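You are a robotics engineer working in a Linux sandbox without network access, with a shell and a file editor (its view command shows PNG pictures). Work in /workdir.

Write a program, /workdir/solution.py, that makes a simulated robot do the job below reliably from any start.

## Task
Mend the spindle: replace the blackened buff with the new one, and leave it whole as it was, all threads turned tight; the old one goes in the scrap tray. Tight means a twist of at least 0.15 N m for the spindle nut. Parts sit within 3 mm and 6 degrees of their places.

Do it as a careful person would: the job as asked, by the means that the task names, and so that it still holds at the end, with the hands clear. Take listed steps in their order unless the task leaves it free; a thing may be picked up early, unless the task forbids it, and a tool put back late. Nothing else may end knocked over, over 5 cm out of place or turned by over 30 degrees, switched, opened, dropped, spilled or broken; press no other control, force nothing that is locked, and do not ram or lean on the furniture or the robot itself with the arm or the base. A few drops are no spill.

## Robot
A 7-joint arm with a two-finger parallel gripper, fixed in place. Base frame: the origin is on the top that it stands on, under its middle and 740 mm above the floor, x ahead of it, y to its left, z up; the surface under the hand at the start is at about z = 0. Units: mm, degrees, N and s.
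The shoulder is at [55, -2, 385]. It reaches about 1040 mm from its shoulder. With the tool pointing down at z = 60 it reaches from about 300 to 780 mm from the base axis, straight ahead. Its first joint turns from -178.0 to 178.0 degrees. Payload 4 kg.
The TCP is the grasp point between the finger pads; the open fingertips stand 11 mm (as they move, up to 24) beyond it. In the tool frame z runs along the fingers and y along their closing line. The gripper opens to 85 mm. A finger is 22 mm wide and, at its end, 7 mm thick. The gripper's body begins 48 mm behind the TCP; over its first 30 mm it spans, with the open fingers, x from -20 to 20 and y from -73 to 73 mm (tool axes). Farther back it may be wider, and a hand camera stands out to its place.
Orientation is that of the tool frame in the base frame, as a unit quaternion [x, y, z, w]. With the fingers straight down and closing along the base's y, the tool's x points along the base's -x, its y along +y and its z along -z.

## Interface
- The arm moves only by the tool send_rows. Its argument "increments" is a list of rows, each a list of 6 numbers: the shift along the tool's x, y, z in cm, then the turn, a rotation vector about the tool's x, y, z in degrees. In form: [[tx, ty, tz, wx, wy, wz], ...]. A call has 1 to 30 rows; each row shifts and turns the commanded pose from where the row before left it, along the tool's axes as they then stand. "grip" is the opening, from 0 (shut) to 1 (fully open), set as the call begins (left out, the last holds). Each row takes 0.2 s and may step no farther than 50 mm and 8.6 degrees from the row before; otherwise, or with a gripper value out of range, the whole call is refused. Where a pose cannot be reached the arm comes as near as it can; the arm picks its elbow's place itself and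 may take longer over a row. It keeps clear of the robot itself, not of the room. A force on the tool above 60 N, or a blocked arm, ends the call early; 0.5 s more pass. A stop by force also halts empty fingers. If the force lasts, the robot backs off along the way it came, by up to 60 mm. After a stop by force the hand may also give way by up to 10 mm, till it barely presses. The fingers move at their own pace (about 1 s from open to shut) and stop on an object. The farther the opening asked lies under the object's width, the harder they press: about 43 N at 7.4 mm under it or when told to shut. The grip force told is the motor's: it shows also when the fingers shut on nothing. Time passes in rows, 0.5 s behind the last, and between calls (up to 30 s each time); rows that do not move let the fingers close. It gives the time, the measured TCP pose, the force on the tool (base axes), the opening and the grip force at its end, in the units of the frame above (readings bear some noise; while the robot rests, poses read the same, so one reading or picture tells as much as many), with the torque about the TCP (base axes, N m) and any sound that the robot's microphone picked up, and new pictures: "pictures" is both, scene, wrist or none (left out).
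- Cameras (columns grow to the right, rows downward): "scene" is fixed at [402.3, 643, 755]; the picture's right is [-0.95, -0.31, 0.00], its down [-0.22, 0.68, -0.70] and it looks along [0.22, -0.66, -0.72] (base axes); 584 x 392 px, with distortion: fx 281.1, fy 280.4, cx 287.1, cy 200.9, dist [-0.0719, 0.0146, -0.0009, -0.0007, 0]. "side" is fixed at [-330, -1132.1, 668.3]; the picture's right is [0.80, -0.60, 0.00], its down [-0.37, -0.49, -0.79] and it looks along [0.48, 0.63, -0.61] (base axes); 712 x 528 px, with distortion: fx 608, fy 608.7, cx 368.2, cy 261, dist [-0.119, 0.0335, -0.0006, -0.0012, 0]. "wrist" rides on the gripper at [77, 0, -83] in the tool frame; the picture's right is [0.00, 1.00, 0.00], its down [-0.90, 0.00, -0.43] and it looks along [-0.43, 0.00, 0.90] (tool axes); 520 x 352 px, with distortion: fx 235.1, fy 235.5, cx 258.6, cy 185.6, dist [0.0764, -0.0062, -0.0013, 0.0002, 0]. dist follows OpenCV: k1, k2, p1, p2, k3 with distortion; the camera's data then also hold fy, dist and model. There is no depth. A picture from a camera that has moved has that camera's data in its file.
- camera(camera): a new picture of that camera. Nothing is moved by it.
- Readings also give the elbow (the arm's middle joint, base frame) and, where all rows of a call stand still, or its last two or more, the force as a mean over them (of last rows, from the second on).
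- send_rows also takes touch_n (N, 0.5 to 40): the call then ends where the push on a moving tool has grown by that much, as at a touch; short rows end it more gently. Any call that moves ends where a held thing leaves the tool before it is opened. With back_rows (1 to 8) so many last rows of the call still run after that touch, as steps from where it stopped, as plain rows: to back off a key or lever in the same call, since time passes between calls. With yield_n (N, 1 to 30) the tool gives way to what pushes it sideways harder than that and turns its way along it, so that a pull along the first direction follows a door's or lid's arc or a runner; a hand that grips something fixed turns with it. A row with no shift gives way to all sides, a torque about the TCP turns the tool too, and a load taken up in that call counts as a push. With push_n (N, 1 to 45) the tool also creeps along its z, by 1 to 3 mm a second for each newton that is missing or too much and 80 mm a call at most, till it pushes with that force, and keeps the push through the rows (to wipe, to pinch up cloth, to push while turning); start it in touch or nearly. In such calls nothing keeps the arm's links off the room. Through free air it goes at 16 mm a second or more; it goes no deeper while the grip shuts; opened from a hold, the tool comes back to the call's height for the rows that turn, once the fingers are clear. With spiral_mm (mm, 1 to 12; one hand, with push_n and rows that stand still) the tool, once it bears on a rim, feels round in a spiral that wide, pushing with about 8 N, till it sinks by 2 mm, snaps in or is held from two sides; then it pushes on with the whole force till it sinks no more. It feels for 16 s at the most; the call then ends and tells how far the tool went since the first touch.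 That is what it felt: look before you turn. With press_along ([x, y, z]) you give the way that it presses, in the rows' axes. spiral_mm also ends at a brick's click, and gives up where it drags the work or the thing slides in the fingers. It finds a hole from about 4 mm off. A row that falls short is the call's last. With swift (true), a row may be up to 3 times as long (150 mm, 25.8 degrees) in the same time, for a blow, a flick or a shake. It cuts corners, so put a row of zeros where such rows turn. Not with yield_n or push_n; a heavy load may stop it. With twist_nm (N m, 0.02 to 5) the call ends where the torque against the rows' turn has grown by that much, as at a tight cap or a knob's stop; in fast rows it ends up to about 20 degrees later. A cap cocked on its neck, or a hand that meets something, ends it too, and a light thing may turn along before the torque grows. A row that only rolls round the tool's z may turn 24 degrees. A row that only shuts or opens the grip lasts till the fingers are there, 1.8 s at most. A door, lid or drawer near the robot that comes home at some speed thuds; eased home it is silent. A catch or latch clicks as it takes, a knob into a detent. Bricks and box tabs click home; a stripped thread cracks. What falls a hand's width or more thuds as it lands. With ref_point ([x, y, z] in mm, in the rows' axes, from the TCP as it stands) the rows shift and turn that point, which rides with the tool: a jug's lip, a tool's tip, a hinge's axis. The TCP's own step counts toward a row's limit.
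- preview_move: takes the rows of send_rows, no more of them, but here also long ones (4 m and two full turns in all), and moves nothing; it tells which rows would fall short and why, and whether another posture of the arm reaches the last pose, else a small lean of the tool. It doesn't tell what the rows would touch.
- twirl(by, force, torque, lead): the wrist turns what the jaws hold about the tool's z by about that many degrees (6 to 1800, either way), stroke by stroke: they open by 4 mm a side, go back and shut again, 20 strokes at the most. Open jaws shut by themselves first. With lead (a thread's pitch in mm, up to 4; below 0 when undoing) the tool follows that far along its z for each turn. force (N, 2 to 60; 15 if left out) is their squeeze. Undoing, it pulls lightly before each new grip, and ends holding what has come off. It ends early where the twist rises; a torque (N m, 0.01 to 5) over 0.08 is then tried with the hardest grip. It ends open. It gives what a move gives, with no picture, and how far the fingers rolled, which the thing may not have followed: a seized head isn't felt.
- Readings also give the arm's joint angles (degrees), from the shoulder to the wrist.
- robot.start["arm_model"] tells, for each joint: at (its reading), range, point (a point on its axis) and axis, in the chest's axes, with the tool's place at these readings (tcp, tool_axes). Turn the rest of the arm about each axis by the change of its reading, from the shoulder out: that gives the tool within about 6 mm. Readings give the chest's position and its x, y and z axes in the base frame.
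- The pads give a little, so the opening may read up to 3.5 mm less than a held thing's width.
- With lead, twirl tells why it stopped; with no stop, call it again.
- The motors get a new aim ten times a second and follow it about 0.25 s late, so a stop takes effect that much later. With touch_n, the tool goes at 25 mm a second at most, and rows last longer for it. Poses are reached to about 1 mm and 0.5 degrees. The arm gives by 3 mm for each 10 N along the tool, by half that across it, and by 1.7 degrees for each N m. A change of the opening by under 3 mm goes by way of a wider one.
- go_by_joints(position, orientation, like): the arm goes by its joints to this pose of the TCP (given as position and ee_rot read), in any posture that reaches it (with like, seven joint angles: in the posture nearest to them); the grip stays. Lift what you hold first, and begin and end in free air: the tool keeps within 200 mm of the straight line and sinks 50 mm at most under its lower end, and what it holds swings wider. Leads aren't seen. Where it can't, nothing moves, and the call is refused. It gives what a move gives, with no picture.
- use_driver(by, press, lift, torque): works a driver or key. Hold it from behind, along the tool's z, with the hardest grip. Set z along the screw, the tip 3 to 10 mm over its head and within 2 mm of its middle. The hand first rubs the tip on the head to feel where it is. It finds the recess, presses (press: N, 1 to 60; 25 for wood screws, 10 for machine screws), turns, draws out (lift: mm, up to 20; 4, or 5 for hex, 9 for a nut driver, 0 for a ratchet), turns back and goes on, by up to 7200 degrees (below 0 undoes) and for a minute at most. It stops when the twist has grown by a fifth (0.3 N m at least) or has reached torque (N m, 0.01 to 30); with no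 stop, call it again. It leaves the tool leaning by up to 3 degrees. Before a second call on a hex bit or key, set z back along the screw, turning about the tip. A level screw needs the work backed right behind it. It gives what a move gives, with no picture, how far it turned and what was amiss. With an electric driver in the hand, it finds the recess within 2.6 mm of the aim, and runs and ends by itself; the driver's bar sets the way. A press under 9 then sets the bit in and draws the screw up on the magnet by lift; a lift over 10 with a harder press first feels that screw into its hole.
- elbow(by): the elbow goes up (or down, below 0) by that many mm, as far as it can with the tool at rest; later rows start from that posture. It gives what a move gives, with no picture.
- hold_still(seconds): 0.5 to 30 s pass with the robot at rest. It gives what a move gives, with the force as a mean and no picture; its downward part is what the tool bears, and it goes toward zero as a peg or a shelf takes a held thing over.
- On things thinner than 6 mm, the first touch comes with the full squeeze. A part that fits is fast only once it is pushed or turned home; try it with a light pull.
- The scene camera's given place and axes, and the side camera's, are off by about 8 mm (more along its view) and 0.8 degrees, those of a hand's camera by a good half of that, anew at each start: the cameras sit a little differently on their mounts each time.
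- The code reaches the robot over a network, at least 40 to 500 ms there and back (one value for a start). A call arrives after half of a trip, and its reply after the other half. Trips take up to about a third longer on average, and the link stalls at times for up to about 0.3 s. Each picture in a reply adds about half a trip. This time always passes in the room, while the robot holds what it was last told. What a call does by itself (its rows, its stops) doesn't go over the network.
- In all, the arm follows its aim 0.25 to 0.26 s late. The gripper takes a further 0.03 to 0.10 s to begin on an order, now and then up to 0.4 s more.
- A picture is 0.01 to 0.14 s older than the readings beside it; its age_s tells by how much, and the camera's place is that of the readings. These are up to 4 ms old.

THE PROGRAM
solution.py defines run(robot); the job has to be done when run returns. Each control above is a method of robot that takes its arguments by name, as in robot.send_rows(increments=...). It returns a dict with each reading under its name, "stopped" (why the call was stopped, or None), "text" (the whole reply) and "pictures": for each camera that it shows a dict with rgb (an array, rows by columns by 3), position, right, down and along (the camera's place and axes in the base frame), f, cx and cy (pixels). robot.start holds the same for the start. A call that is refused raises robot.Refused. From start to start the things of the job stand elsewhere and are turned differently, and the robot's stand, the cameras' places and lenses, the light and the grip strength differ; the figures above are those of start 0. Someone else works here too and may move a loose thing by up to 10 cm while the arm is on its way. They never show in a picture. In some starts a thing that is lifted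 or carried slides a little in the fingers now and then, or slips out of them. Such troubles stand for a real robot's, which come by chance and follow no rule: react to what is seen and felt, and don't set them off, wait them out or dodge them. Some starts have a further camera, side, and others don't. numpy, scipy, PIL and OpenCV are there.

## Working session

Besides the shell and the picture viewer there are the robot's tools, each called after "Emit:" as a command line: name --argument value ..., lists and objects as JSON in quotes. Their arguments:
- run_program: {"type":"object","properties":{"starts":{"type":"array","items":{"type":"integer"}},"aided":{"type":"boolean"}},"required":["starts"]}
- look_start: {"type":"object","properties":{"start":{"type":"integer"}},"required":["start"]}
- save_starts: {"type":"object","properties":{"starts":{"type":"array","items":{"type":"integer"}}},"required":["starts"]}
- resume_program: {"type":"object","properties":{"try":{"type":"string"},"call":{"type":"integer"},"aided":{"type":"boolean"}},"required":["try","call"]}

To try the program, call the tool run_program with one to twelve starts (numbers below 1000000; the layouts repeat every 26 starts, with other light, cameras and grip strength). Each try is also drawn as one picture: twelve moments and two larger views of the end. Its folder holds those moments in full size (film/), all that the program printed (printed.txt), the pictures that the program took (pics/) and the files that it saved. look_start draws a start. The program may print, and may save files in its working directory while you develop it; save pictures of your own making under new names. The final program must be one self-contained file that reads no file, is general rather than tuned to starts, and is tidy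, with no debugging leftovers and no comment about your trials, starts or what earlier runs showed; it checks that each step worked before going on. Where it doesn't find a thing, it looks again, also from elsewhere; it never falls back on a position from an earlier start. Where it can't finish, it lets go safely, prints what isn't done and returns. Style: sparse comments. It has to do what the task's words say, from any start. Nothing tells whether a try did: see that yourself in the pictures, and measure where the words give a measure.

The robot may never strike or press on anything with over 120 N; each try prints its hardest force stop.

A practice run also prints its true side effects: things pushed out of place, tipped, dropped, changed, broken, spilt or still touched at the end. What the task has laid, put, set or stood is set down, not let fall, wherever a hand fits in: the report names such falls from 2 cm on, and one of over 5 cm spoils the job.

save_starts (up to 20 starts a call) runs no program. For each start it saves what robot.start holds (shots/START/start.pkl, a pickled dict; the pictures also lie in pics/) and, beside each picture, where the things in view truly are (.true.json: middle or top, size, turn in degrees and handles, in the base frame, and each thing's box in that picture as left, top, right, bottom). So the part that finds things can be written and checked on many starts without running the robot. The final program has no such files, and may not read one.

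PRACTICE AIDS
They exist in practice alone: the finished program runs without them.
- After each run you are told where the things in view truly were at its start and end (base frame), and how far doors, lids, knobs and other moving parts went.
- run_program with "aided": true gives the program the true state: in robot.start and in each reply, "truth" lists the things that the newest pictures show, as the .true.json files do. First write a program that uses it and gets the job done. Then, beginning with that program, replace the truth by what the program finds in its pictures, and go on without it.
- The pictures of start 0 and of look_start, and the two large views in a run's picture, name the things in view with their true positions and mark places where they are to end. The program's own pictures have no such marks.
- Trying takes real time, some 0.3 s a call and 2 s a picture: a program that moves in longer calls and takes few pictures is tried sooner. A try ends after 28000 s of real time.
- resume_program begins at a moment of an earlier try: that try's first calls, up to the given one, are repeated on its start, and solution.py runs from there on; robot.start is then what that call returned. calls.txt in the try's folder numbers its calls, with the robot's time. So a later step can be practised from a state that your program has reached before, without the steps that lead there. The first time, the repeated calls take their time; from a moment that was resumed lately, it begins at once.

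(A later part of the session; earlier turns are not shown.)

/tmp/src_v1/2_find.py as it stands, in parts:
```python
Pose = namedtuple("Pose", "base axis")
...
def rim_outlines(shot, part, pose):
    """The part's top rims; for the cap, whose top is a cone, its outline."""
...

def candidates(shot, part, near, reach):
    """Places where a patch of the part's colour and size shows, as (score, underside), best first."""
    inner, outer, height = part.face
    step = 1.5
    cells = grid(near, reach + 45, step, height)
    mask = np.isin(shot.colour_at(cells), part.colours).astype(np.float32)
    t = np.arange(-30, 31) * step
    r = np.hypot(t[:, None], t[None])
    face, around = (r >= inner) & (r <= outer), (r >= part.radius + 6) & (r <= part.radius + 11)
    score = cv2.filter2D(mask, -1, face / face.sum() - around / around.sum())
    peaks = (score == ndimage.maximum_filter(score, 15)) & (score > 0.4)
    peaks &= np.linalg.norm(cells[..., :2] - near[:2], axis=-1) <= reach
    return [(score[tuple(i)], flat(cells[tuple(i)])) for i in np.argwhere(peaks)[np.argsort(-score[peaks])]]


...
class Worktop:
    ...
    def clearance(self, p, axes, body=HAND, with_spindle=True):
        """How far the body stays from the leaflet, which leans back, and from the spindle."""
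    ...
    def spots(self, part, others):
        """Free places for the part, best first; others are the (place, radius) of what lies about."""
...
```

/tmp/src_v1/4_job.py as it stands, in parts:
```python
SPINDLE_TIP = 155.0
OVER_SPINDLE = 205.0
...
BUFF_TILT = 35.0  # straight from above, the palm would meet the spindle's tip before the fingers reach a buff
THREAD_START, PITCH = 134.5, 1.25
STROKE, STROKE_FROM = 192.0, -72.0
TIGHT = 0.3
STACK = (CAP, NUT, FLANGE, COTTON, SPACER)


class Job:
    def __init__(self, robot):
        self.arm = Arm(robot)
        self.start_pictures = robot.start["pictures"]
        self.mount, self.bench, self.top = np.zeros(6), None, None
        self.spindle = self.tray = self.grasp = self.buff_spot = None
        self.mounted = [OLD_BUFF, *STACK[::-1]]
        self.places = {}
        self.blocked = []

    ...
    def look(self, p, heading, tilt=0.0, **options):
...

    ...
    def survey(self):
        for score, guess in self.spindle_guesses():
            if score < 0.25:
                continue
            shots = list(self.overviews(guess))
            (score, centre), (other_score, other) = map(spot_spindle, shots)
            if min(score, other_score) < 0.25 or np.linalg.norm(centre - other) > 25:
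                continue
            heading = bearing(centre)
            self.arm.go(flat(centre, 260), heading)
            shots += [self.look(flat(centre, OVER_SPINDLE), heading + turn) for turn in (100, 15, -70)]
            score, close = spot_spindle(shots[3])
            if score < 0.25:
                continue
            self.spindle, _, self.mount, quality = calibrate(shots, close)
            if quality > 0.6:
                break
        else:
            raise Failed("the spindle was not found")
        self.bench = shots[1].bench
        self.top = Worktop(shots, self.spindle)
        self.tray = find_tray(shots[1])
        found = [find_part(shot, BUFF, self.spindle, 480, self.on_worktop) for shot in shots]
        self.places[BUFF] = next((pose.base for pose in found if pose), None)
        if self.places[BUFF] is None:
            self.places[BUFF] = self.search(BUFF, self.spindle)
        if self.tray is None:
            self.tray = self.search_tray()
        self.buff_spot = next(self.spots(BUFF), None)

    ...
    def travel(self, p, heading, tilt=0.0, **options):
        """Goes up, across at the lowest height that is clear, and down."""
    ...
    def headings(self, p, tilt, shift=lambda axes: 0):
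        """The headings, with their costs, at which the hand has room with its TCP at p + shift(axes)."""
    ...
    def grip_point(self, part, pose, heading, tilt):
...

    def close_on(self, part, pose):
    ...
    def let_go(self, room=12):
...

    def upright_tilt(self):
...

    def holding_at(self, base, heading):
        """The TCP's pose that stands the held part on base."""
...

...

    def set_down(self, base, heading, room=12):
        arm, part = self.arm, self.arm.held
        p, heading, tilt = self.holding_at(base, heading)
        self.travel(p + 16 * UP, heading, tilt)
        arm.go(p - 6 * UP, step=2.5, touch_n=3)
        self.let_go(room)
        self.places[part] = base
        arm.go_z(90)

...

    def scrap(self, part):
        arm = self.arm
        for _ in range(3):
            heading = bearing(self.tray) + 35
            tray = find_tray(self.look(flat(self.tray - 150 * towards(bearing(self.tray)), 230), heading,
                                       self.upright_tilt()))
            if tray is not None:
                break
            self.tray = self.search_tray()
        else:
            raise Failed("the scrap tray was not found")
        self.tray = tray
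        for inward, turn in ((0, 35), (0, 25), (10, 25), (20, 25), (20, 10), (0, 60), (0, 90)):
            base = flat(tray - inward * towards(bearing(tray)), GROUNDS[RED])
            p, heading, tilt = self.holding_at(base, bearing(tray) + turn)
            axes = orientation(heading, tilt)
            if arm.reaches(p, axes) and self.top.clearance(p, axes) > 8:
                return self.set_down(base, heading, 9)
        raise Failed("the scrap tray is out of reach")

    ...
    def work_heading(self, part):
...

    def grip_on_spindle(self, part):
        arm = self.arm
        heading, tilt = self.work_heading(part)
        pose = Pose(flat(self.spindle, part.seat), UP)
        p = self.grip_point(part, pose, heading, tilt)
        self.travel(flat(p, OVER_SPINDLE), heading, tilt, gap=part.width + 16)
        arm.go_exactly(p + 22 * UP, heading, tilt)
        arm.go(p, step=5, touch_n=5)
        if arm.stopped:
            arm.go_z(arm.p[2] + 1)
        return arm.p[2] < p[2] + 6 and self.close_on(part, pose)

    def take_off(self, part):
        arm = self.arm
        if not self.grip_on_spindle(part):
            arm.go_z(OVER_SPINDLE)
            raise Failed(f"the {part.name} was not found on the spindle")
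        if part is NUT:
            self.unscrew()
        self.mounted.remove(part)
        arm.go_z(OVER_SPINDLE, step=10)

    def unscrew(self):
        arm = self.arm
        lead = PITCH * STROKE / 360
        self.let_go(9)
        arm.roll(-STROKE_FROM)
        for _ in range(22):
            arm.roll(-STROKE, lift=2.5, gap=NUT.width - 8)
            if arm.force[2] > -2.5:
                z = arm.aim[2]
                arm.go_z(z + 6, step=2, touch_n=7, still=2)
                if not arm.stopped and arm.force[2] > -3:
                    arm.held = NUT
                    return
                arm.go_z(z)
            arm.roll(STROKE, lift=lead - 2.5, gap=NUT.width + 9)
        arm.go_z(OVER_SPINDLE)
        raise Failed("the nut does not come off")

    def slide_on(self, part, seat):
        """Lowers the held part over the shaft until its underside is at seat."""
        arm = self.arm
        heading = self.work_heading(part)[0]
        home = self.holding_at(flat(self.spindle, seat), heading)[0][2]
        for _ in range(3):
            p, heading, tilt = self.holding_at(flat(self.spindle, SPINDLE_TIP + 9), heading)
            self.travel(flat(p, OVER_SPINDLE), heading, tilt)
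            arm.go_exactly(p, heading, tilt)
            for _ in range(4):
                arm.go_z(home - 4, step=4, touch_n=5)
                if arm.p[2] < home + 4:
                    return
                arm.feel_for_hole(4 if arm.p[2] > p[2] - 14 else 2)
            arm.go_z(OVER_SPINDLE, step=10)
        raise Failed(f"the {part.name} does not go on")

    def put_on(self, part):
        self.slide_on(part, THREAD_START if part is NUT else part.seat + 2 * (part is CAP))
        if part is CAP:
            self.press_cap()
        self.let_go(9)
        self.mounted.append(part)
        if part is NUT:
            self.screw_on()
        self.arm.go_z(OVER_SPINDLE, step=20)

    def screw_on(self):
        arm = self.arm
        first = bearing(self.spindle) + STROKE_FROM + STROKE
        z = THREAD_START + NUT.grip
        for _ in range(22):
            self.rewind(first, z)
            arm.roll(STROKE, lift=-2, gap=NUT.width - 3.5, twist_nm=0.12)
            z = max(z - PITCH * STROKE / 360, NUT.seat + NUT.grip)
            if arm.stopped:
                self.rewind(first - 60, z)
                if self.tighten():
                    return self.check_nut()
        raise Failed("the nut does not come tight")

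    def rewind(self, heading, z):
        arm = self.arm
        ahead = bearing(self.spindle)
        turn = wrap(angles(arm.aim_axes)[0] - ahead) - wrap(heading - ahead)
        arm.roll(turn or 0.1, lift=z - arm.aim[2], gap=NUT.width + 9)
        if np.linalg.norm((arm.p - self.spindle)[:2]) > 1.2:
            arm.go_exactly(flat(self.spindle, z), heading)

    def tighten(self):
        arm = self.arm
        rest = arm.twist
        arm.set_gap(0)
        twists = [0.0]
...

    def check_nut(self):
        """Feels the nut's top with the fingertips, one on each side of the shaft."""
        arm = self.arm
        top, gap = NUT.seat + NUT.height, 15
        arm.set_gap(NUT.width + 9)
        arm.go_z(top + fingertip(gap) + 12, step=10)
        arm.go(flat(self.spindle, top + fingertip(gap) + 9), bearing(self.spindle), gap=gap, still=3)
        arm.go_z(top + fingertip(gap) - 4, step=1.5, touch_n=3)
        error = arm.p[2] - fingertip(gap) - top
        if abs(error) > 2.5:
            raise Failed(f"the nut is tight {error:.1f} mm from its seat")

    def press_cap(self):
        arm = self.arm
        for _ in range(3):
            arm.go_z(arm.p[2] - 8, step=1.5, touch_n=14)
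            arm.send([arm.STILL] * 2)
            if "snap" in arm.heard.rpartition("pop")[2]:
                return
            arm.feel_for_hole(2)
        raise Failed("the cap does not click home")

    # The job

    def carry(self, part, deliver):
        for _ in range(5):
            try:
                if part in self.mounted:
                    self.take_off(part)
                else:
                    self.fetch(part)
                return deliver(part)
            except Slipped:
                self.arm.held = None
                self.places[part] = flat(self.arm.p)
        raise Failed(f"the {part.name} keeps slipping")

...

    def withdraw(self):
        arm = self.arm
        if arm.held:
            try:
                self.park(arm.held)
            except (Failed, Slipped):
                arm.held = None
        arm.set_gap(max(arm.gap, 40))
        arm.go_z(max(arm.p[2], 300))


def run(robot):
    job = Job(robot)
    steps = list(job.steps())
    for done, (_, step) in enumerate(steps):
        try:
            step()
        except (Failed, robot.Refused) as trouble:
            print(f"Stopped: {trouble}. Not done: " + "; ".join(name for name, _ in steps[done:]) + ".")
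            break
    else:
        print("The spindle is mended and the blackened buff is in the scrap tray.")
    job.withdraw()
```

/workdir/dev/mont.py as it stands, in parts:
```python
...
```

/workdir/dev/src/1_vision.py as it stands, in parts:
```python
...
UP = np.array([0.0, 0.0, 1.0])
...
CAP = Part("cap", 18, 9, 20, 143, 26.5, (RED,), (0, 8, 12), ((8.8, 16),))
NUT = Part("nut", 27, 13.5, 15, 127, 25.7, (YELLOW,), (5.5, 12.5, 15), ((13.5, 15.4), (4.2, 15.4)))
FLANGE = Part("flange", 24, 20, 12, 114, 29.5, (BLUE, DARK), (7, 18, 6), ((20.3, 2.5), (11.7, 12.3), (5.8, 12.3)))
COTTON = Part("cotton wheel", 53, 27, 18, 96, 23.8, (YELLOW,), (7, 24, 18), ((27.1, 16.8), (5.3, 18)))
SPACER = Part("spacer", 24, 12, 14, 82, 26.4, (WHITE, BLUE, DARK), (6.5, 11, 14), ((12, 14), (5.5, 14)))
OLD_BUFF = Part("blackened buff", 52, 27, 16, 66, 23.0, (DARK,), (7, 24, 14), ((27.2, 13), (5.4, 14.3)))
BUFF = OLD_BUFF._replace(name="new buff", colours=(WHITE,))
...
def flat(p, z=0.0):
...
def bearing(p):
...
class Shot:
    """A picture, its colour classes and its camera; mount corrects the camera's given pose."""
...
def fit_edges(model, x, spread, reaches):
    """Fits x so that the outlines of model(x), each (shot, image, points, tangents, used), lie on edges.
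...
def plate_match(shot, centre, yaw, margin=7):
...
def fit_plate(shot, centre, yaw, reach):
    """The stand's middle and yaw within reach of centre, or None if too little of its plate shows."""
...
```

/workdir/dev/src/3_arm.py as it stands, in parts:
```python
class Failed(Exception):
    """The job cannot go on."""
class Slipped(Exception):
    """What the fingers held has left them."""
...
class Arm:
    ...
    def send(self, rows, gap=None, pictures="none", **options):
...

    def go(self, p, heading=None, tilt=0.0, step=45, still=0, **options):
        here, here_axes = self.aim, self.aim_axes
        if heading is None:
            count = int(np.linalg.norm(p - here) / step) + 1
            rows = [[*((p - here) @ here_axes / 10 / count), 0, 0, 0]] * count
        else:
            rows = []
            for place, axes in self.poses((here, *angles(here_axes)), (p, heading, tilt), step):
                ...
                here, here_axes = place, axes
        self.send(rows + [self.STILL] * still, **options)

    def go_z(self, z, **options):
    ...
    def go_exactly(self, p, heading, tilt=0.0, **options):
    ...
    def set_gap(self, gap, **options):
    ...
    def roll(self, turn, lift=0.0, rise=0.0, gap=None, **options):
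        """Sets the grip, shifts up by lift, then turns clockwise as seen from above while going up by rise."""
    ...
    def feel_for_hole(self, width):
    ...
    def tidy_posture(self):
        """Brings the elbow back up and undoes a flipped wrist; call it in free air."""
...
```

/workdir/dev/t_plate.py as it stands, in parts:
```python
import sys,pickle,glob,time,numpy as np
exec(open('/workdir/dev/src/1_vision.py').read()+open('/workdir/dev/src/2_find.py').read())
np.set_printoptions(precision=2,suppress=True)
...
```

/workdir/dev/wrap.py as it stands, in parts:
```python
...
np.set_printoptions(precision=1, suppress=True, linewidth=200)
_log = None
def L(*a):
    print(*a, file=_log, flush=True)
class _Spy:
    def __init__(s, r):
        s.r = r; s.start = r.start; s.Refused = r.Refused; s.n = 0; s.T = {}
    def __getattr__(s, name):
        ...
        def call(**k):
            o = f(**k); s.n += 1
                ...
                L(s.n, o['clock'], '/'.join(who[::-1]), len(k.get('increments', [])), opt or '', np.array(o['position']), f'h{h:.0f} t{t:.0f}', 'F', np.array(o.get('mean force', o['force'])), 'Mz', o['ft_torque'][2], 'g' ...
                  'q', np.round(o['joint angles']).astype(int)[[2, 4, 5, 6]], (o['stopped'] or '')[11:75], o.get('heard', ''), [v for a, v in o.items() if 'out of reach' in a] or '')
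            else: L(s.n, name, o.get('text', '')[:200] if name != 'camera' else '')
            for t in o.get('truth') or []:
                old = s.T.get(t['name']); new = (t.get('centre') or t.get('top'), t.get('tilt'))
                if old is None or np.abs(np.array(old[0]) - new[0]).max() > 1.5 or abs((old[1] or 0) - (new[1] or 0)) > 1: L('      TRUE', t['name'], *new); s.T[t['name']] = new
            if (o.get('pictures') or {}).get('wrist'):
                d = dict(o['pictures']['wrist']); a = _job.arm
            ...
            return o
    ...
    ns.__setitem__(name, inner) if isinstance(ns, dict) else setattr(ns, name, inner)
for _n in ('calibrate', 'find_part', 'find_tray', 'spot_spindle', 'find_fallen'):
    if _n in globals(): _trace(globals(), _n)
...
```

```bash
cd /workdir/dev; python3 - <<'E'
p='src/2_find.py'; s=open(p).read()
a=s.index('def candidates(')
s=s[:a]+'''def fit_held(shot, part, grasp, p, axes):
    """Fits how a held part sits in the tool's frame; between the pads it can only shift and pivot."""
    def moved(x):
        turn = Rotation.from_rotvec([0, x[2], 0], degrees=True)
        middle = grasp.base + part.height / 2 * grasp.axis + [x[0], x[3], x[1]]
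        return Pose(middle - part.height / 2 * turn.apply(grasp.axis), turn.apply(grasp.axis))

    def model(x):
        pose = moved(x)
        outlines = rim_outlines(shot, part, Pose(p + axes @ pose.base, axes @ pose.axis))
        return [(*outline[:4], np.abs((outline[2] - p) @ axes[:, 1]) < part.width / 2 - 1) for outline in outlines]

    fits = [fit_edges(model, [*shift, 0, 0], np.array([3, 3, 5, 0.7]), reaches)
            for shift, reaches in (((0, 0), (3, 2)), ((0, 0), (9, 6, 3, 2)), ((-3, 4), (6, 3, 2)), ((4, 0), (6, 3, 2)))]
    x, quality = max(fits, key=lambda fit: fit[1])
    return moved(x), quality


'''+s[a:]
open(p,'w').write(s)
E
cat > t_held.py <<'E'
import sys,pickle,glob,time,numpy as np
exec(open('/workdir/dev/src/1_vision.py').read()+open('/workdir/dev/src/2_find.py').read())
np.set_printoptions(precision=1,suppress=True)
P={p.name:p for p in (CAP,NUT,FLANGE,COTTON,SPACER,OLD_BUFF,BUFF)}
N={'cap':'tip cap','nut':'spindle nut','flange':'clamp flange','cotton wheel':'stitched cotton wheel','spacer':'wheel spacer','new buff':'buff','blackened buff':'blackened buff'}
for f in sorted(glob.glob(sys.argv[1])):
    d=pickle.load(open(f,'rb'))
    if not d['held']: continue
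    sh=Shot(d,d['mount'],d['bench']); part=P[d['held']]; g=Pose(*d['grasp'])
    t=d['truth'].get(N[part.name]); 
    t0=time.time(); r,q=fit_held(sh,part,g,d['p'],d['R'])
    mid=lambda g:g.base+part.height/2*g.axis
    ang=lambda g:np.degrees(np.arctan2(g.axis[0],-g.axis[2]))
    tm=(np.array(t['centre'])-d['p'])@d['R'] if t else np.zeros(3)
    print(f[-16:-4],part.name[:6],'fit-exp',mid(r)-mid(g),f'{ang(r)-ang(g):.1f} q{q:.2f}','true-exp',tm-mid(g),t and t['tilt'],f'{time.time()-t0:.1f}s')
E
python3 t_held.py '/workdir/runs/011_start*/w*.pkl'
```

```text
_start0/w014 cap fit-exp [ 1.   0.2 -1.6] 2.2 q0.89 true-exp [0.  0.3 0.3] 0 0.2s
_start0/w053 nut fit-exp [ 2.7 -0.1 -0.5] -1.6 q0.95 true-exp [ 0.5 -0.2  0.9] 0 0.2s
_start0/w067 flange fit-exp [ 6.7  0.8 -8.6] -3.3 q0.70 true-exp [-0.5 -0.7  0.1] 0 0.5s
_start0/w080 cotton fit-exp [ 0.9  0.1 -0.8] 0.4 q0.78 true-exp [-0.7  0.1 -0.6] 0 0.3s
_start0/w094 spacer fit-exp [-2.  -0.5  3.1] -0.9 q0.69 true-exp [-0.4  0.   0.6] 0 0.3s
_start0/w110 blacke fit-exp [ 0.3  0.6 -0.5] 2.6 q0.83 true-exp [-0.4  0.5 -0.7] 0 0.4s
_start0/w128 new bu fit-exp [ 0.5 -0.2 -0.2] 1.4 q0.88 true-exp [-0.8 -0.2  0.9] 1 0.5s
_start0/w129 new bu fit-exp [ 0.5 -0.  -0. ] 1.2 q0.93 true-exp [-0.4  0.1  0.5] 1 0.2s
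_start0/w130 new bu fit-exp [ 0.6  0.5 -0.1] 1.2 q0.92 true-exp [-0.5 -0.2  1.1] 1 0.3s
_start0/w131 new bu fit-exp [ 0.7 -0.1 -0.2] 0.9 q0.83 true-exp [-0.5  0.3  0.7] 1 0.3s
_start0/w132 new bu fit-exp [ 0.4 -0.3 -0.1] 1.1 q0.88 true-exp [-0.4 -0.6  0.9] 1 0.2s
_start0/w133 new bu fit-exp [ 0.3  0.3 -0.2] 1.2 q0.88 true-exp [-0.6 -0.2  0.4] 1 0.3s
start13/w012 cap fit-exp [ 1.8 -0.7 -2.5] 1.0 q1.00 true-exp [ 0.7 -0.3 -0.7] 0 0.2s
start13/w054 nut fit-exp [ 1.7 -0.8 -1.1] 0.3 q0.86 true-exp [ 0.5  0.1 -0.3] 1 0.2s
start13/w068 flange fit-exp [ 1.6 -1.  -4.1] -1.9 q0.67 true-exp [-1.1 -0.3 -0.1] 0 0.4s
start13/w082 cotton fit-exp [ 3.6 -0.8 -5.3] -2.2 q0.73 true-exp [-1.1  0.4 -0.6] 1 0.4s
start13/w096 spacer fit-exp [-3.5 -0.7 -0.1] 2.9 q0.55 true-exp [-1.9 -0.1  0.2] 0 0.4s
start13/w113 blacke fit-exp [ 0.8 -0.4 -1.1] 2.4 q0.84 true-exp [-0.6  0.3 -0.3] 1 0.3s
start24/w014 cap fit-exp [ 0.2 -0.  -0.3] 3.0 q0.94 true-exp [ 0.1  0.  -0.5] 0 0.2s
start24/w052 nut fit-exp [0.7 0.5 0.5] 0.4 q0.90 true-exp [-0.6  0.1  0.8] 0 0.2s
start24/w065 flange fit-exp [0.2 0.7 0.9] 1.3 q0.71 true-exp [-0.  -0.4 -0.7] 0 0.4s
start24/w077 cotton fit-exp [0.4 0.3 0.3] 0.7 q0.83 true-exp [-0.3 -0.6 -0.5] 1 0.3s
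start24/w091 spacer fit-exp [-2.   0.9  1.5] -1.7 q0.61 true-exp [-0.7  0.2 -0.3] 0 0.4s
start24/w108 blacke fit-exp [ 0.3  0.9 -0.2] 2.5 q0.83 true-exp [-0.2  0.1 -0.4] 0 0.3s
_start4/w014 cap fit-exp [ 1.4 -0.2 -2.5] 2.1 q1.00 true-exp [-0.7  0.5 -0.5] 0 0.3s
_start4/w056 nut fit-exp [ 2.2 -0.6  0. ] -0.7 q0.98 true-exp [0.5 0.2 1.4] 0 0.3s
_start4/w070 flange fit-exp [ 1.  -0.8 -1.5] 0.8 q0.71 true-exp [-1.  -0.2 -0.5] 1 0.4s
_start4/w083 cotton fit-exp [ 1.2 -0.3 -1. ] 0.4 q0.88 true-exp [-0.5  0.3 -0.9] 1 0.3s
_start4/w097 spacer fit-exp [-3.1 -0.9  3.7] 0.4 q0.66 true-exp [-0.3 -0.1 -0.5] 0 0.3s
```

```bash
cd /workdir/dev; python3 - <<'E'
p='src/2_find.py'; s=open(p).read()
a=s.index('def fit_held('); b=s.index('def candidates(')
s=s[:a]+s[b:]
open(p,'w').write(s)

p='src/4_job.py'; s=open(p).read()
def swap(start,end,new):
    global s
    a=s.index(start); b=s.index(end,a)
    s=s[:a]+new+s[b:]
s=s.replace("self.spindle = self.tray = self.grasp = self.buff_spot = None","self.spindle = self.plate_yaw = self.plate_bias = self.tray = self.grasp = self.buff_spot = None")
s=s.replace("self.spindle, _, self.mount, quality = calibrate","self.spindle, self.plate_yaw, self.mount, quality = calibrate")
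swap('    def set_down(','    def scrap(','''    def set_down(self, base, heading, room=12, slack=8):
        """Lowers the held part till it touches and lets go; False if it meets something too soon."""
        arm, part = self.arm, self.arm.held
        p, heading, tilt = self.holding_at(base, heading)
        self.travel(p + 30 * UP, heading, tilt)
        arm.go(p - 8 * UP, step=3, touch_n=3)
        done = arm.p[2] < p[2] + slack
        if done:
            self.let_go(room)
            self.places[part] = base
        arm.go_z(max(90, arm.p[2] + 30))
        return done

    def park(self, part):
        for _ in range(8):
            tilt = self.upright_tilt()
            spot, heading = next(((spot, heading) for spot in self.spots(part)
                                  for _, heading in sorted(self.headings(spot + part.grip * UP, tilt))), (None, None))
            if spot is None:
                break
            if self.set_down(spot, heading):
                return
            self.blocked.append((spot, part.radius + 15))
        raise Failed(f"there is no room to set the {part.name} down")

''')
s=s.replace('''            if arm.reaches(p, axes) and self.top.clearance(p, axes) > 8:
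                return self.set_down(base, heading, 9)
''','''            if arm.reaches(p, axes) and self.top.clearance(p, axes) > 8 and self.set_down(base, heading, 9):
                return
''')
swap('    def grip_on_spindle(','    def take_off(','''    def arrive(self):
        """Goes over the spindle and measures it anew, for its stand is loose."""
        for _ in range(4):
            shot = self.look(flat(self.spindle, OVER_SPINDLE), bearing(self.spindle))
            fit = fit_plate(shot, self.spindle, self.plate_yaw, 0)
            if fit is None and plate_match(shot, self.spindle, self.plate_yaw) < 0.25:
                fit = fit_plate(shot, self.spindle, self.plate_yaw, 104)
            if fit is None:
                break
            centre, self.plate_yaw = fit
            if self.plate_bias is None and np.linalg.norm(centre - self.spindle) < 2:
                self.plate_bias = centre - self.spindle
            shift = centre - (0 if self.plate_bias is None else self.plate_bias) - self.spindle
            if np.linalg.norm(shift) > 0.8:
                self.spindle = self.top.spindle = self.spindle + shift
            if np.linalg.norm(shift) < 6:
                break
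        self.arm.tidy_posture()

    def grip_on_spindle(self, part):
        arm = self.arm
        self.arrive()
        heading, tilt = self.work_heading(part)
        pose = Pose(flat(self.spindle, part.seat), UP)
        p = self.grip_point(part, pose, heading, tilt)
        arm.go(flat(p, OVER_SPINDLE), heading, tilt, gap=part.width + 16)
        arm.go_exactly(p + 22 * UP, heading, tilt)
        arm.go(p, step=5, touch_n=5)
        if arm.stopped:
            arm.go_z(arm.p[2] + 1)
        return arm.p[2] < p[2] + 6 and self.close_on(part, pose)

''')
swap('    def unscrew(','    def slide_on(','''    def rewind(self, turn, z):
        """Opens the fingers and brings them round to this turn, counted counterclockwise from straight ahead."""
        arm, ahead = self.arm, bearing(self.spindle)
        arm.go(flat(self.spindle, z), ahead + turn, gap=NUT.width + 9, first=1, still=1)
        if np.linalg.norm(arm.p - arm.aim) > 1.2:
            arm.go_exactly(flat(self.spindle, z), ahead + turn)

    def comes_free(self):
        """Pulls on the nut, gently enough not to lift the stand."""
        arm = self.arm
        z = arm.aim[2]
        for lift in (1, 2, 3, 4.5, 6, 8):
            arm.go_z(z + lift, still=3)
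            if arm.force[2] < -2.5:
                arm.go_z(z)
                return False
        return True

    def unscrew(self):
        arm = self.arm
        self.let_go(9)
        for stroke in range(2 * STROKES):
            self.rewind(STROKE_FROM, min(NUT.seat + stroke * LEAD, THREAD_START) + NUT.grip)
            # The push of the first stroke keeps the stand from turning along.
            arm.roll(-STROKE, lift=-2.0 * (stroke == 0), rise=LEAD, gap=NUT.width - 8)
            if stroke + 1 >= STROKES and self.comes_free():
                self.grasp, arm.held = Pose(NUT.grip * UP, -UP), NUT
                return
        arm.set_gap(NUT.width + 9)
        raise Failed("the nut does not come off")

''')
swap('    def slide_on(','    def put_on(','''    def slide_on(self, part, seat):
        """Lowers the held part over the shaft until its underside is at seat; False if it does not go."""
        arm = self.arm
        for _ in range(2):
            self.arrive()
            p, heading, tilt = self.holding_at(flat(self.spindle, SPINDLE_TIP + 9), self.work_heading(part)[0])
            home = p[2] - (SPINDLE_TIP + 9 - seat)
            if tilt > 10:
                arm.go(flat(p, OVER_SPINDLE), heading, tilt)
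            arm.go_exactly(p, heading, tilt)
            for _ in range(4):
                arm.go_z(home - 4, step=4, touch_n=5)
                if arm.p[2] < home + 4:
                    return True
                z = arm.p[2]
                arm.feel_for_hole(4 if z > p[2] - 14 else 2)
                if arm.p[2] > z - 2:
                    break
            arm.go_z(OVER_SPINDLE, step=10)
        return False

''')
swap('    def put_on(','    def check_nut(','''    def put_on(self, part):
        if not self.slide_on(part, THREAD_START if part is NUT else part.seat + 2 * (part is CAP)):
            self.park(part)
            raise Slipped(part.name)
        if part is CAP:
            self.press_cap()
        self.let_go(9)
        self.mounted.append(part)
        if part is NUT:
            self.screw_on()
        self.arm.go_z(OVER_SPINDLE, step=20)

    def screw_on(self):
        arm = self.arm
        for stroke in range(2 * STROKES):
            z = max(THREAD_START - stroke * LEAD, NUT.seat) + NUT.grip
            self.rewind(STROKE_FROM + STROKE, z)
            arm.roll(STROKE, lift=-1.5, rise=-LEAD, gap=NUT.width - 3.5, twist_nm=0.12)
            if arm.stopped:
                self.rewind(STROKE_FROM + STROKE - 60, z)
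                if self.tighten():
                    return self.check_nut()
        raise Failed("the nut does not come tight")

    def tighten(self):
        arm = self.arm
        arm.roll(0, lift=-2.5, gap=0)
        twists = [0.0]
        for _ in range(24):
            arm.roll(4 if twists[-1] < 0.08 else 1.5)
            twists.append(arm.twist)
            if min(twists[-2:]) > TIGHT:
                return True
        return np.median(twists[-5:]) > 0.2

''')
swap('    def press_cap(','    # The job','''    def press_cap(self):
        arm = self.arm
        arm.heard = arm.heard.rpartition("pop")[2]
        for _ in range(3):
            if "snap" in arm.heard:
                return
            arm.go_z(arm.p[2] - 9, step=1.5, touch_n=16, still=2)
            if "snap" not in arm.heard:
                arm.feel_for_hole(2)
        if "snap" not in arm.heard:
            raise Failed("the cap does not click home")

''')
s=s.replace('''            except Slipped:
                self.arm.held = None
                self.places[part] = flat(self.arm.p)
''','''            except Slipped:
                if self.arm.held:
                    self.places[part], self.arm.held = flat(self.arm.p), None
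''')
swap('    def withdraw(','\n\ndef run(','''    def withdraw(self):
        arm = self.arm
        try:
            if arm.held:
                self.park(arm.held)
        except Failed:
            arm.go_z(20, step=4, touch_n=3)
            self.let_go()
        except Slipped:
            arm.held = None
        arm.go_z(max(arm.p[2], 300))
''')
s=s.replace('''THREAD_START, PITCH = 134.5, 1.25
STROKE, STROKE_FROM = 192.0, -72.0
TIGHT = 0.3''','''THREAD_START, PITCH = 134.5, 1.25
STROKE, STROKE_FROM = 192.0, -72.0
LEAD = PITCH * STROKE / 360
STROKES = int((THREAD_START - NUT.seat) / LEAD) + 1
TIGHT = 0.28''')
open(p,'w').write(s)

p='src/3_arm.py'; s=open(p).read()
s=s.replace("step=45, still=0, **options):\n        here","step=45, first=0, still=0, **options):\n        \"\"\"Goes straight to p; first and still are the rows of rest before and after.\"\"\"\n        here")
s=s.replace("self.send(rows + [self.STILL] * still, **options)","self.send([self.STILL] * first + rows + [self.STILL] * still, **options)")
open(p,'w').write(s)

p='wrap.py'; s=open(p).read()
a=s.index("            for t in o.get('truth') or []:"); b=s.index("            if (o.get('pictures')")
s=s[:a]+'''            a = _job.arm; hn = a.held and _N[a.held.name]
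            for t in o.get('truth') or []:
                c = t.get('centre') or t.get('top')
                if t['name'] == 'wheel spacer' and 57 < c[2] < 61 and _job.spindle is not None and np.hypot(*(np.array(c) - _job.spindle)[:2]) < 4 and t.get('tilt') == 0: continue
                old = s.T.get(t['name']); new = (c, t.get('tilt'))
                if t['name'] == hn and 'position' in o:
                    rel = (np.array(c) - o['position']) @ Rotation.from_quat(o['ee_rot']).as_matrix()
                    if s.rel is None or s.rel[0] != hn: s.rel = (hn, rel); L('      HELD', hn, rel, t.get('tilt'))
                    elif np.abs(rel - s.rel[1]).max() > 1.9: L('      SLID', hn, rel, rel - s.rel[1], c, t.get('tilt')); s.rel = (hn, rel)
                    s.T[t['name']] = ([0, 0, -999], 0); continue
                if old is None or np.abs(np.array(old[0]) - new[0]).max() > 1.5 or abs((old[1] or 0) - (new[1] or 0)) > 1:
                    L('      TRUE' if old is None or old[0][2] == -999 else '      MOVED', t['name'], *new); s.T[t['name']] = new
            if not hn: s.rel = None
'''+s[b:]
s=s.replace("s.n = 0; s.T = {}","s.n = 0; s.T = {}; s.rel = None")
s=s.replace("_log = None\n","_log = None\n_N = {'cap':'tip cap','nut':'spindle nut','flange':'clamp flange','cotton wheel':'stitched cotton wheel','spacer':'wheel spacer','new buff':'buff','blackened buff':'blackened buff'}\n")
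s=s.replace("'find_fallen')","'find_fallen', 'fit_plate')")
s=s.replace("(o['stopped'] or '')[11:75]","(o['stopped'] or '').partition(': ')[2][:34]")
open(p,'w').write(s)
E
./build.sh
```

```text
1082 /workdir/solution.py
```

Emit:
run_program --starts '[0,24,13,4,8,18]' --aided true

```text
start 0: the program ran to its end; ended at 748 s after 307 calls; force stops 0; side effects: none; picture: runs/012_start0/film.png
truly, at the start (base frame, mm): spindle stand middle [130.0, -566.0, 77.0], turned -116.0 degrees; green abrasive wheel middle [130.0, -566.0, 46.0], turned -116.0 degrees; buff middle [104.0, -414.0, 15.0], turned 135.0 degrees; stitched cotton wheel middle [130.0, -566.0, 105.0], turned -116.0 degrees; clamp flange middle [130.0, -566.0, 120.0], turned -116.0 degrees; spindle nut middle [130.0, -566.0, 134.0], turned -116.0 degrees; tip cap middle [130.0, -566.0, 153.0], turned -116.0 degrees; blackened buff middle [130.0, -566.0, 74.0], turned -116.0 degrees; worn tray top [43.0, -777.0, 4.0], turned -102.0 degrees; spindle leaflet middle [367.0, -573.0, 133.0], turned -91.0 degrees; spares board middle [79.0, -294.0, 9.0], turned -72.0 degrees
truly, at the end (base frame, mm): spindle stand middle [130.0, -566.0, 77.0], turned -116.0 degrees; green abrasive wheel middle [130.0, -566.0, 46.0], turned -116.0 degrees; buff middle [130.0, -566.0, 74.0], turned 133.0 degrees; stitched cotton wheel middle [130.0, -566.0, 105.0], turned -117.0 degrees; clamp flange middle [130.0, -566.0, 120.0], turned -116.0 degrees; spindle nut middle [130.0, -566.0, 134.0], turned -92.0 degrees; tip cap middle [130.0, -566.0, 153.0], turned -120.0 degrees; blackened buff middle [42.0, -777.0, 12.0], turned -166.0 degrees; worn tray top [43.0, -777.0, 4.0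], turned -102.0 degrees; spindle leaflet middle [367.0, -573.0, 133.0], turned -91.0 degrees; scrap tray middle [43.0, -777.0, 15.0], turned -102.0 degrees; spares board middle [79.0, -294.0, 9.0], turned -72.0 degrees
The spindle is mended and the blackened buff is in the scrap tray.

start 24: the program ran to its end; ended at 733 s after 319 calls; force stops 0; side effects: none; picture: runs/012_start24/film.png
truly, at the start (base frame, mm): spindle stand middle [344.0, 517.0, 77.0], turned 46.0 degrees; green abrasive wheel middle [344.0, 517.0, 46.0], turned 46.0 degrees; buff middle [407.0, 412.0, 8.0], turned -113.0 degrees; stitched cotton wheel middle [344.0, 517.0, 105.0], turned 46.0 degrees; clamp flange middle [344.0, 517.0, 120.0], turned 46.0 degrees; spindle nut middle [344.0, 517.0, 134.0], turned 46.0 degrees; tip cap middle [344.0, 517.0, 153.0], turned 46.0 degrees; blackened buff middle [344.0, 517.0, 74.0], turned 46.0 degrees; worn tray top [575.0, 569.0, 4.0], turned 30.0 degrees; spares board middle [239.0, 249.0, 9.0], turned 59.0 degrees; spindle leaflet middle [143.0, 576.0, 133.0], turned 44.0 degrees
truly, at the end (base frame, mm): spindle stand middle [344.0, 517.0, 77.0], turned 46.0 degrees; green abrasive wheel middle [344.0, 517.0, 46.0], turned 46.0 degrees; buff middle [344.0, 517.0, 74.0], turned -49.0 degrees; stitched cotton wheel middle [345.0, 516.0, 105.0], turned 46.0 degrees; clamp flange middle [344.0, 516.0, 120.0], turned 38.0 degrees; spindle nut middle [344.0, 517.0, 134.0], turned 64.0 degrees; tip cap middle [344.0, 517.0, 153.0], turned 47.0 degrees; blackened buff middle [576.0, 569.0, 12.0], turned -7.0 degrees; worn tray top [575.0, 569.0, 4.0], turned 30.0 degrees; spindle leaflet middle [143.0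, 576.0, 133.0], turned 44.0 degrees; scrap tray middle [575.0, 569.0, 15.0], turned 30.0 degrees; spares board middle [239.0, 249.0, 9.0], turned 59.0 degrees
The spindle is mended and the blackened buff is in the scrap tray.

start 13: the program ran to its end; ended at 288 s after 94 calls; force stops 0; side effects: none; picture: runs/012_start13/film.png
truly, at the start (base frame, mm): spindle stand middle [-2.0, -508.0, 77.0], turned -117.0 degrees; green abrasive wheel middle [-2.0, -508.0, 46.0], turned -117.0 degrees; buff middle [77.0, -277.0, 17.0], turned -59.0 degrees; stitched cotton wheel middle [-2.0, -508.0, 105.0], turned -117.0 degrees; clamp flange middle [-2.0, -508.0, 120.0], turned -117.0 degrees; spindle nut middle [-2.0, -508.0, 134.0], turned -117.0 degrees; tip cap middle [-2.0, -508.0, 153.0], turned -117.0 degrees; blackened buff middle [-2.0, -508.0, 74.0], turned -117.0 degrees; worn tray top [74.0, -749.0, 4.0], turned -124.0 degrees; spares board middle [37.0, -259.0, 9.0], turned -94.0 degrees
truly, at the end (base frame, mm): spindle stand middle [-2.0, -508.0, 77.0], turned -117.0 degrees; green abrasive wheel middle [-2.0, -508.0, 46.0], turned -117.0 degrees; buff middle [77.0, -277.0, 17.0], turned -59.0 degrees; stitched cotton wheel middle [-2.0, -508.0, 105.0], turned -117.0 degrees; clamp flange middle [-2.0, -508.0, 120.0], turned -117.0 degrees; spindle nut middle [149.0, -710.0, 14.0], turned -69.0 degrees; tip cap middle [-29.0, -639.0, 10.0], turned -120.0 degrees; blackened buff middle [-2.0, -508.0, 74.0], turned -117.0 degrees; worn tray top [73.0, -750.0, 4.0], turned -124.0 degrees; scrap tray middle [73.0, -750.0, 15.0], turned -124.0 degrees; spindle leaflet middle [343.0, -500.0, 133.0], turned -93.0 degrees
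Stopped: the nut could not be measured. Not done: take the nut off; take the flange off; take the cotton wheel off; take the spacer off; put the blackened buff in the tray; put the new buff on; put the spacer on; put the cotton wheel on; put the flange on; put the nut on; put the cap on.

start 4: the program ran to its end; ended at 700 s after 308 calls; force stops 0; side effects: none; picture: runs/012_start4/film.png
truly, at the start (base frame, mm): spindle stand middle [105.0, -666.0, 77.0], turned -88.0 degrees; green abrasive wheel middle [105.0, -666.0, 46.0], turned -88.0 degrees; buff middle [214.0, -423.0, 8.0], turned 91.0 degrees; stitched cotton wheel middle [105.0, -666.0, 105.0], turned -88.0 degrees; clamp flange middle [105.0, -666.0, 120.0], turned -88.0 degrees; spindle nut middle [105.0, -666.0, 134.0], turned -88.0 degrees; tip cap middle [105.0, -666.0, 153.0], turned -88.0 degrees; blackened buff middle [105.0, -666.0, 74.0], turned -88.0 degrees; worn tray top [93.0, -830.0, 4.0], turned -94.0 degrees; spares board middle [41.0, -335.0, 9.0], turned -87.0 degrees; spindle leaflet middle [391.0, -586.0, 133.0], turned -92.0 degrees
truly, at the end (base frame, mm): spindle stand middle [105.0, -666.0, 77.0], turned -88.0 degrees; green abrasive wheel middle [105.0, -666.0, 46.0], turned -88.0 degrees; buff middle [105.0, -666.0, 74.0], turned 74.0 degrees; stitched cotton wheel middle [105.0, -666.0, 105.0], turned -87.0 degrees; clamp flange middle [105.0, -665.0, 120.0], turned -89.0 degrees; spindle nut middle [105.0, -666.0, 134.0], turned -72.0 degrees; tip cap middle [105.0, -666.0, 153.0], turned -88.0 degrees; blackened buff middle [92.0, -831.0, 12.0], turned -131.0 degrees; worn tray top [93.0, -830.0, 4.0], turned -94.0 degrees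; scrap tray middle [93.0, -830.0, 15.0], turned -94.0 degrees; spindle leaflet middle [391.0, -586.0, 133.0], turned -92.0 degrees; spares board middle [41.0, -335.0, 9.0], turned -87.0 degrees
The spindle is mended and the blackened buff is in the scrap tray.

start 8: the program ran to its end; ended at 714 s after 302 calls; force stops 0; side effects: none; picture: runs/012_start8/film.png
truly, at the start (base frame, mm): spindle stand middle [67.0, -581.0, 77.0], turned -103.0 degrees; green abrasive wheel middle [67.0, -581.0, 46.0], turned -103.0 degrees; buff middle [214.0, -591.0, 8.0], turned 92.0 degrees; stitched cotton wheel middle [67.0, -581.0, 105.0], turned -103.0 degrees; clamp flange middle [67.0, -581.0, 120.0], turned -103.0 degrees; spindle nut middle [67.0, -581.0, 134.0], turned -103.0 degrees; tip cap middle [67.0, -581.0, 153.0], turned -103.0 degrees; blackened buff middle [67.0, -581.0, 74.0], turned -103.0 degrees; worn tray top [120.0, -762.0, 4.0], turned -73.0 degrees; spares board middle [101.0, -288.0, 9.0], turned -80.0 degrees
truly, at the end (base frame, mm): spindle stand middle [67.0, -581.0, 77.0], turned -103.0 degrees; green abrasive wheel middle [67.0, -581.0, 46.0], turned -103.0 degrees; buff middle [66.0, -581.0, 74.0], turned 49.0 degrees; stitched cotton wheel middle [66.0, -580.0, 105.0], turned -104.0 degrees; clamp flange middle [67.0, -581.0, 120.0], turned -102.0 degrees; spindle nut middle [67.0, -581.0, 134.0], turned -80.0 degrees; tip cap middle [67.0, -581.0, 153.0], turned -103.0 degrees; blackened buff middle [119.0, -762.0, 12.0], turned -141.0 degrees; worn tray top [120.0, -762.0, 4.0], turned -73.0 degrees; scrap tray middle [120.0, -762.0, 15.0], turned -73.0 degrees; spindle leaflet middle [386.0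, -566.0, 133.0], turned -82.0 degrees; spares board middle [101.0, -288.0, 9.0], turned -80.0 degrees
The spindle is mended and the blackened buff is in the scrap tray.

start 18: the program ran to its end; ended at 698 s after 290 calls; force stops 0; side effects: none; picture: runs/012_start18/film.png
truly, at the start (base frame, mm): spindle stand middle [390.0, 499.0, 77.0], turned 46.0 degrees; green abrasive wheel middle [390.0, 499.0, 46.0], turned 46.0 degrees; buff middle [217.0, 363.0, 17.0], turned -74.0 degrees; stitched cotton wheel middle [390.0, 499.0, 105.0], turned 46.0 degrees; clamp flange middle [390.0, 499.0, 120.0], turned 46.0 degrees; spindle nut middle [390.0, 499.0, 134.0], turned 46.0 degrees; tip cap middle [390.0, 499.0, 153.0], turned 46.0 degrees; blackened buff middle [390.0, 499.0, 74.0], turned 46.0 degrees; worn tray top [541.0, 704.0, 4.0], turned 47.0 degrees; spindle leaflet middle [154.0, 700.0, 133.0], turned 35.0 degrees; spares board middle [203.0, 318.0, 9.0], turned 34.0 degrees; polishing cloth middle [-164.0, 240.0, 17.0], its own corners [[-160.0, 152.0, 12.0], [-93.0, 188.0, 10.0], [-195.0, 299.0, 1.0], [-269.0, 208.0, 1.0]], 25% lying open
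truly, at the end (base frame, mm): spindle stand middle [390.0, 499.0, 77.0], turned 46.0 degrees; green abrasive wheel middle [390.0, 499.0, 46.0], turned 46.0 degrees; buff middle [390.0, 499.0, 74.0], turned -82.0 degrees; stitched cotton wheel middle [390.0, 499.0, 105.0], turned 51.0 degrees; clamp flange middle [390.0, 498.0, 120.0], turned 45.0 degrees; spindle nut middle [390.0, 499.0, 134.0], turned 66.0 degrees; tip cap middle [390.0, 499.0, 153.0], turned 46.0 degrees; blackened buff middle [541.0, 705.0, 12.0], turned 5.0 degrees; worn tray top [541.0, 704.0, 4.0], turned 47.0 degrees; spindle leaflet middle [154.0, 700.0, 133.0], turned 35.0 degrees; scrap tray middle [541.0, 704.0, 15.0], turned 47.0 degrees; spares board middle [203.0, 318.0, 9.0], turned 34.0 degrees
The spindle is mended and the blackened buff is in the scrap tray.
```

```bash
cd /workdir; for s in 0 24 13 4 8 18; do echo == $s; grep -nE "SLID|MOVED|left the|thud|Trace|elbow|go_by" runs/012_start$s/log.txt | grep -v "MOVED spindle nut" | cut -c1-170 | head -14; done; grep -n -B3 -A22 "left the" runs/012_start13/log.txt | cut -c1-190
```

```text
== 0
== 24
185:      MOVED buff [409.0, 415.0, 8.0] 0
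187:      MOVED buff [467.0, 491.0, 8.0] 0
298:      SLID clamp flange [-1.5  0.5 25. ] [-0.2  1.   2.2] [498.0, 385.0, 180.0] 0
== 13
111:74 229.4 park/set_down/travel/go 14  [  48.3 -473.6  203.9] h-16 t-0 F [0.6 0.1 0.1] Mz -0.03 g 21.8 q [-34  27  52  52] the held thing left the tool; the  thud 
112:      SLID spindle nut [162.  200.9 188.3] [161.5 201.5 169.6] [149.0, -710.0, 14.0] 90
== 4
211:      MOVED wheel spacer [89.0, -503.0, 7.0] 0
213:      MOVED wheel spacer [162.0, -470.0, 7.0] 0
== 8
== 18
108-72 225.9 take_off/unscrew/comes_free/go_z/go 4  [  -2.1 -507.5  167. ] h30 t-0 F [-0.7 -3.6 -1.5] Mz 0.01 g 27.3 q [-43  40  55  95]   
109-73 227.3 take_off/go_z/go 4  [  -2.2 -506.7  203.7] h30 t-0 F [-0.2  0.2 -0.4] Mz 0.02 g 27.3 q [-45  37  59  97]   
110-      HELD spindle nut [ 0.5 -0.5 18.7] 0
111:74 229.4 park/set_down/travel/go 14  [  48.3 -473.6  203.9] h-16 t-0 F [0.6 0.1 0.1] Mz -0.03 g 21.8 q [-34  27  52  52] the held thing left the tool; the  thud 
112-      SLID spindle nut [162.  200.9 188.3] [161.5 201.5 169.6] [149.0, -710.0, 14.0] 90
113-75 231.1 fetch/locate/look/travel/go 5 {'grip': 70} [  46.9 -474.1  204.1] h21 t0 F [ 0.3 -0.1  0.5] Mz 0.01 g 69.3 q [-43  36  55  82]   
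114-      TRUE spindle nut [149.0, -710.0, 14.0] 90
115-76 232.7 fetch/locate/look/travel/go 5 {'grip': 70} [  46.2 -475.1  109.9] h21 t0 F [-0.1 -0.3 -0.3] Mz -0.02 g 69.3 q [-36  42  43  77]   
116-      TRUE wheel spacer [-2.0, -508.0, 89.0] 0
117-    # find_part (nut) -> None
118-77 234.0 fetch/locate/search/views_round/look/travel/go 3  [  46.2 -474.   204.3] h21 t-0 F [ 0.1  0.  -0.1] Mz 0.01 g 69.3 q [-43  35  54  82]   
119-78 237.8 fetch/locate/search/views_round/look/travel/go 16  [  46.7 -474.5  300.6] h-84 t10 F [-0.2 -0.   0.2] Mz 0.0 g 69.3 q [-20   9  48   0]   
120-    # find_part (nut) -> None
121-79 241.3 fetch/locate/search/views_round/look/travel/go 13  [  48.  -473.8  299.8] h-4 t10 F [ 0.1 -0.  -0.2] Mz 0.0 g 69.3 q [-46  17  63  75]   
122-    # find_part (nut) -> None
123-80 246.6 fetch/locate/search/views_round/look/travel/go 22  [  47.1 -474.3  299.9] h206 t10 F [-0.2  0.2 -0. ] Mz 0.01 g 69.3 q [  0  11  56 -74]   
124-    # find_part (nut) -> ([ 145.56 -709.76   -0.  ] [-0. -0.  1.])
125-81 250.0 fetch/locate/look/travel/go 12 {'grip': 70} [ 145.4 -710.3  203.7] h-79 t-0 F [ 0.1 -0.2  0.4] Mz 0.01 g 69.3 q [-17  16  91   2]   
126-    # find_part (nut) -> None
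127-82 252.0 fetch/locate/search/views_round/look/travel/go 5  [ 138.9 -676.1  299.3] h-79 t10 F [-0.   0.   0.4] Mz -0.03 g 69.3 q [-21  17  71  -3]   
128-    # find_part (nut) -> ([ 153.96 -710.15   -0.  ] [-0. -0.  1.])
129-83 254.1 fetch/locate/look/travel/go 5 {'grip': 70} [ 154.3 -709.6  203.9] h-78 t0 F [ 0.1 -0.3 -0.1] Mz 0.02 g 69.3 q [-17  17  90   2]   
130-    # find_part (nut) -> None
131-84 256.0 fetch/locate/search/views_round/look/travel/go 5  [ 144.7 -672.7  299.5] h-78 t10 F [-0.   0.5  0.3] Mz 0.0 g 69.3 q [-21  17  70  -3]   
132-    # find_part (nut) -> None
133-85 259.5 fetch/locate/search/views_round/look/travel/go 13  [ 145.9 -674.7  299.7] h2 t10 F [-0.5 -0.1  0.1] Mz -0.04 g 69.3 q [-36  22  92  80]   
```

```bash
cd /workdir/runs/012_start13; python3 ../../dev/mont.py /tmp/a.png 2 1.3 w080.pkl w081.pkl w082.pkl w078.pkl; python3 - <<'E'
import pickle
d=pickle.load(open('w081.pkl','rb')); print(d['truth']['spindle nut'])
s=pickle.load(open('/workdir/shots/0/start.pkl','rb')); print(s['arm_model']['range'])
E
```

```text
{'name': 'spindle nut', 'centre': [149.0, -710.0, 14.0], 'size': [27.0, 27.0, 15.0], 'yaw': -69.0, 'tilt': 90, 'foot_top_z': [-4.0, 32.0]}
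[[-175.0, 175.0], [-126.0, 126.0], [-175.0, 175.0], [2.0, 145.0], [-175.0, 175.0], [-117.0, 117.0], [-175.0, 175.0]]
```

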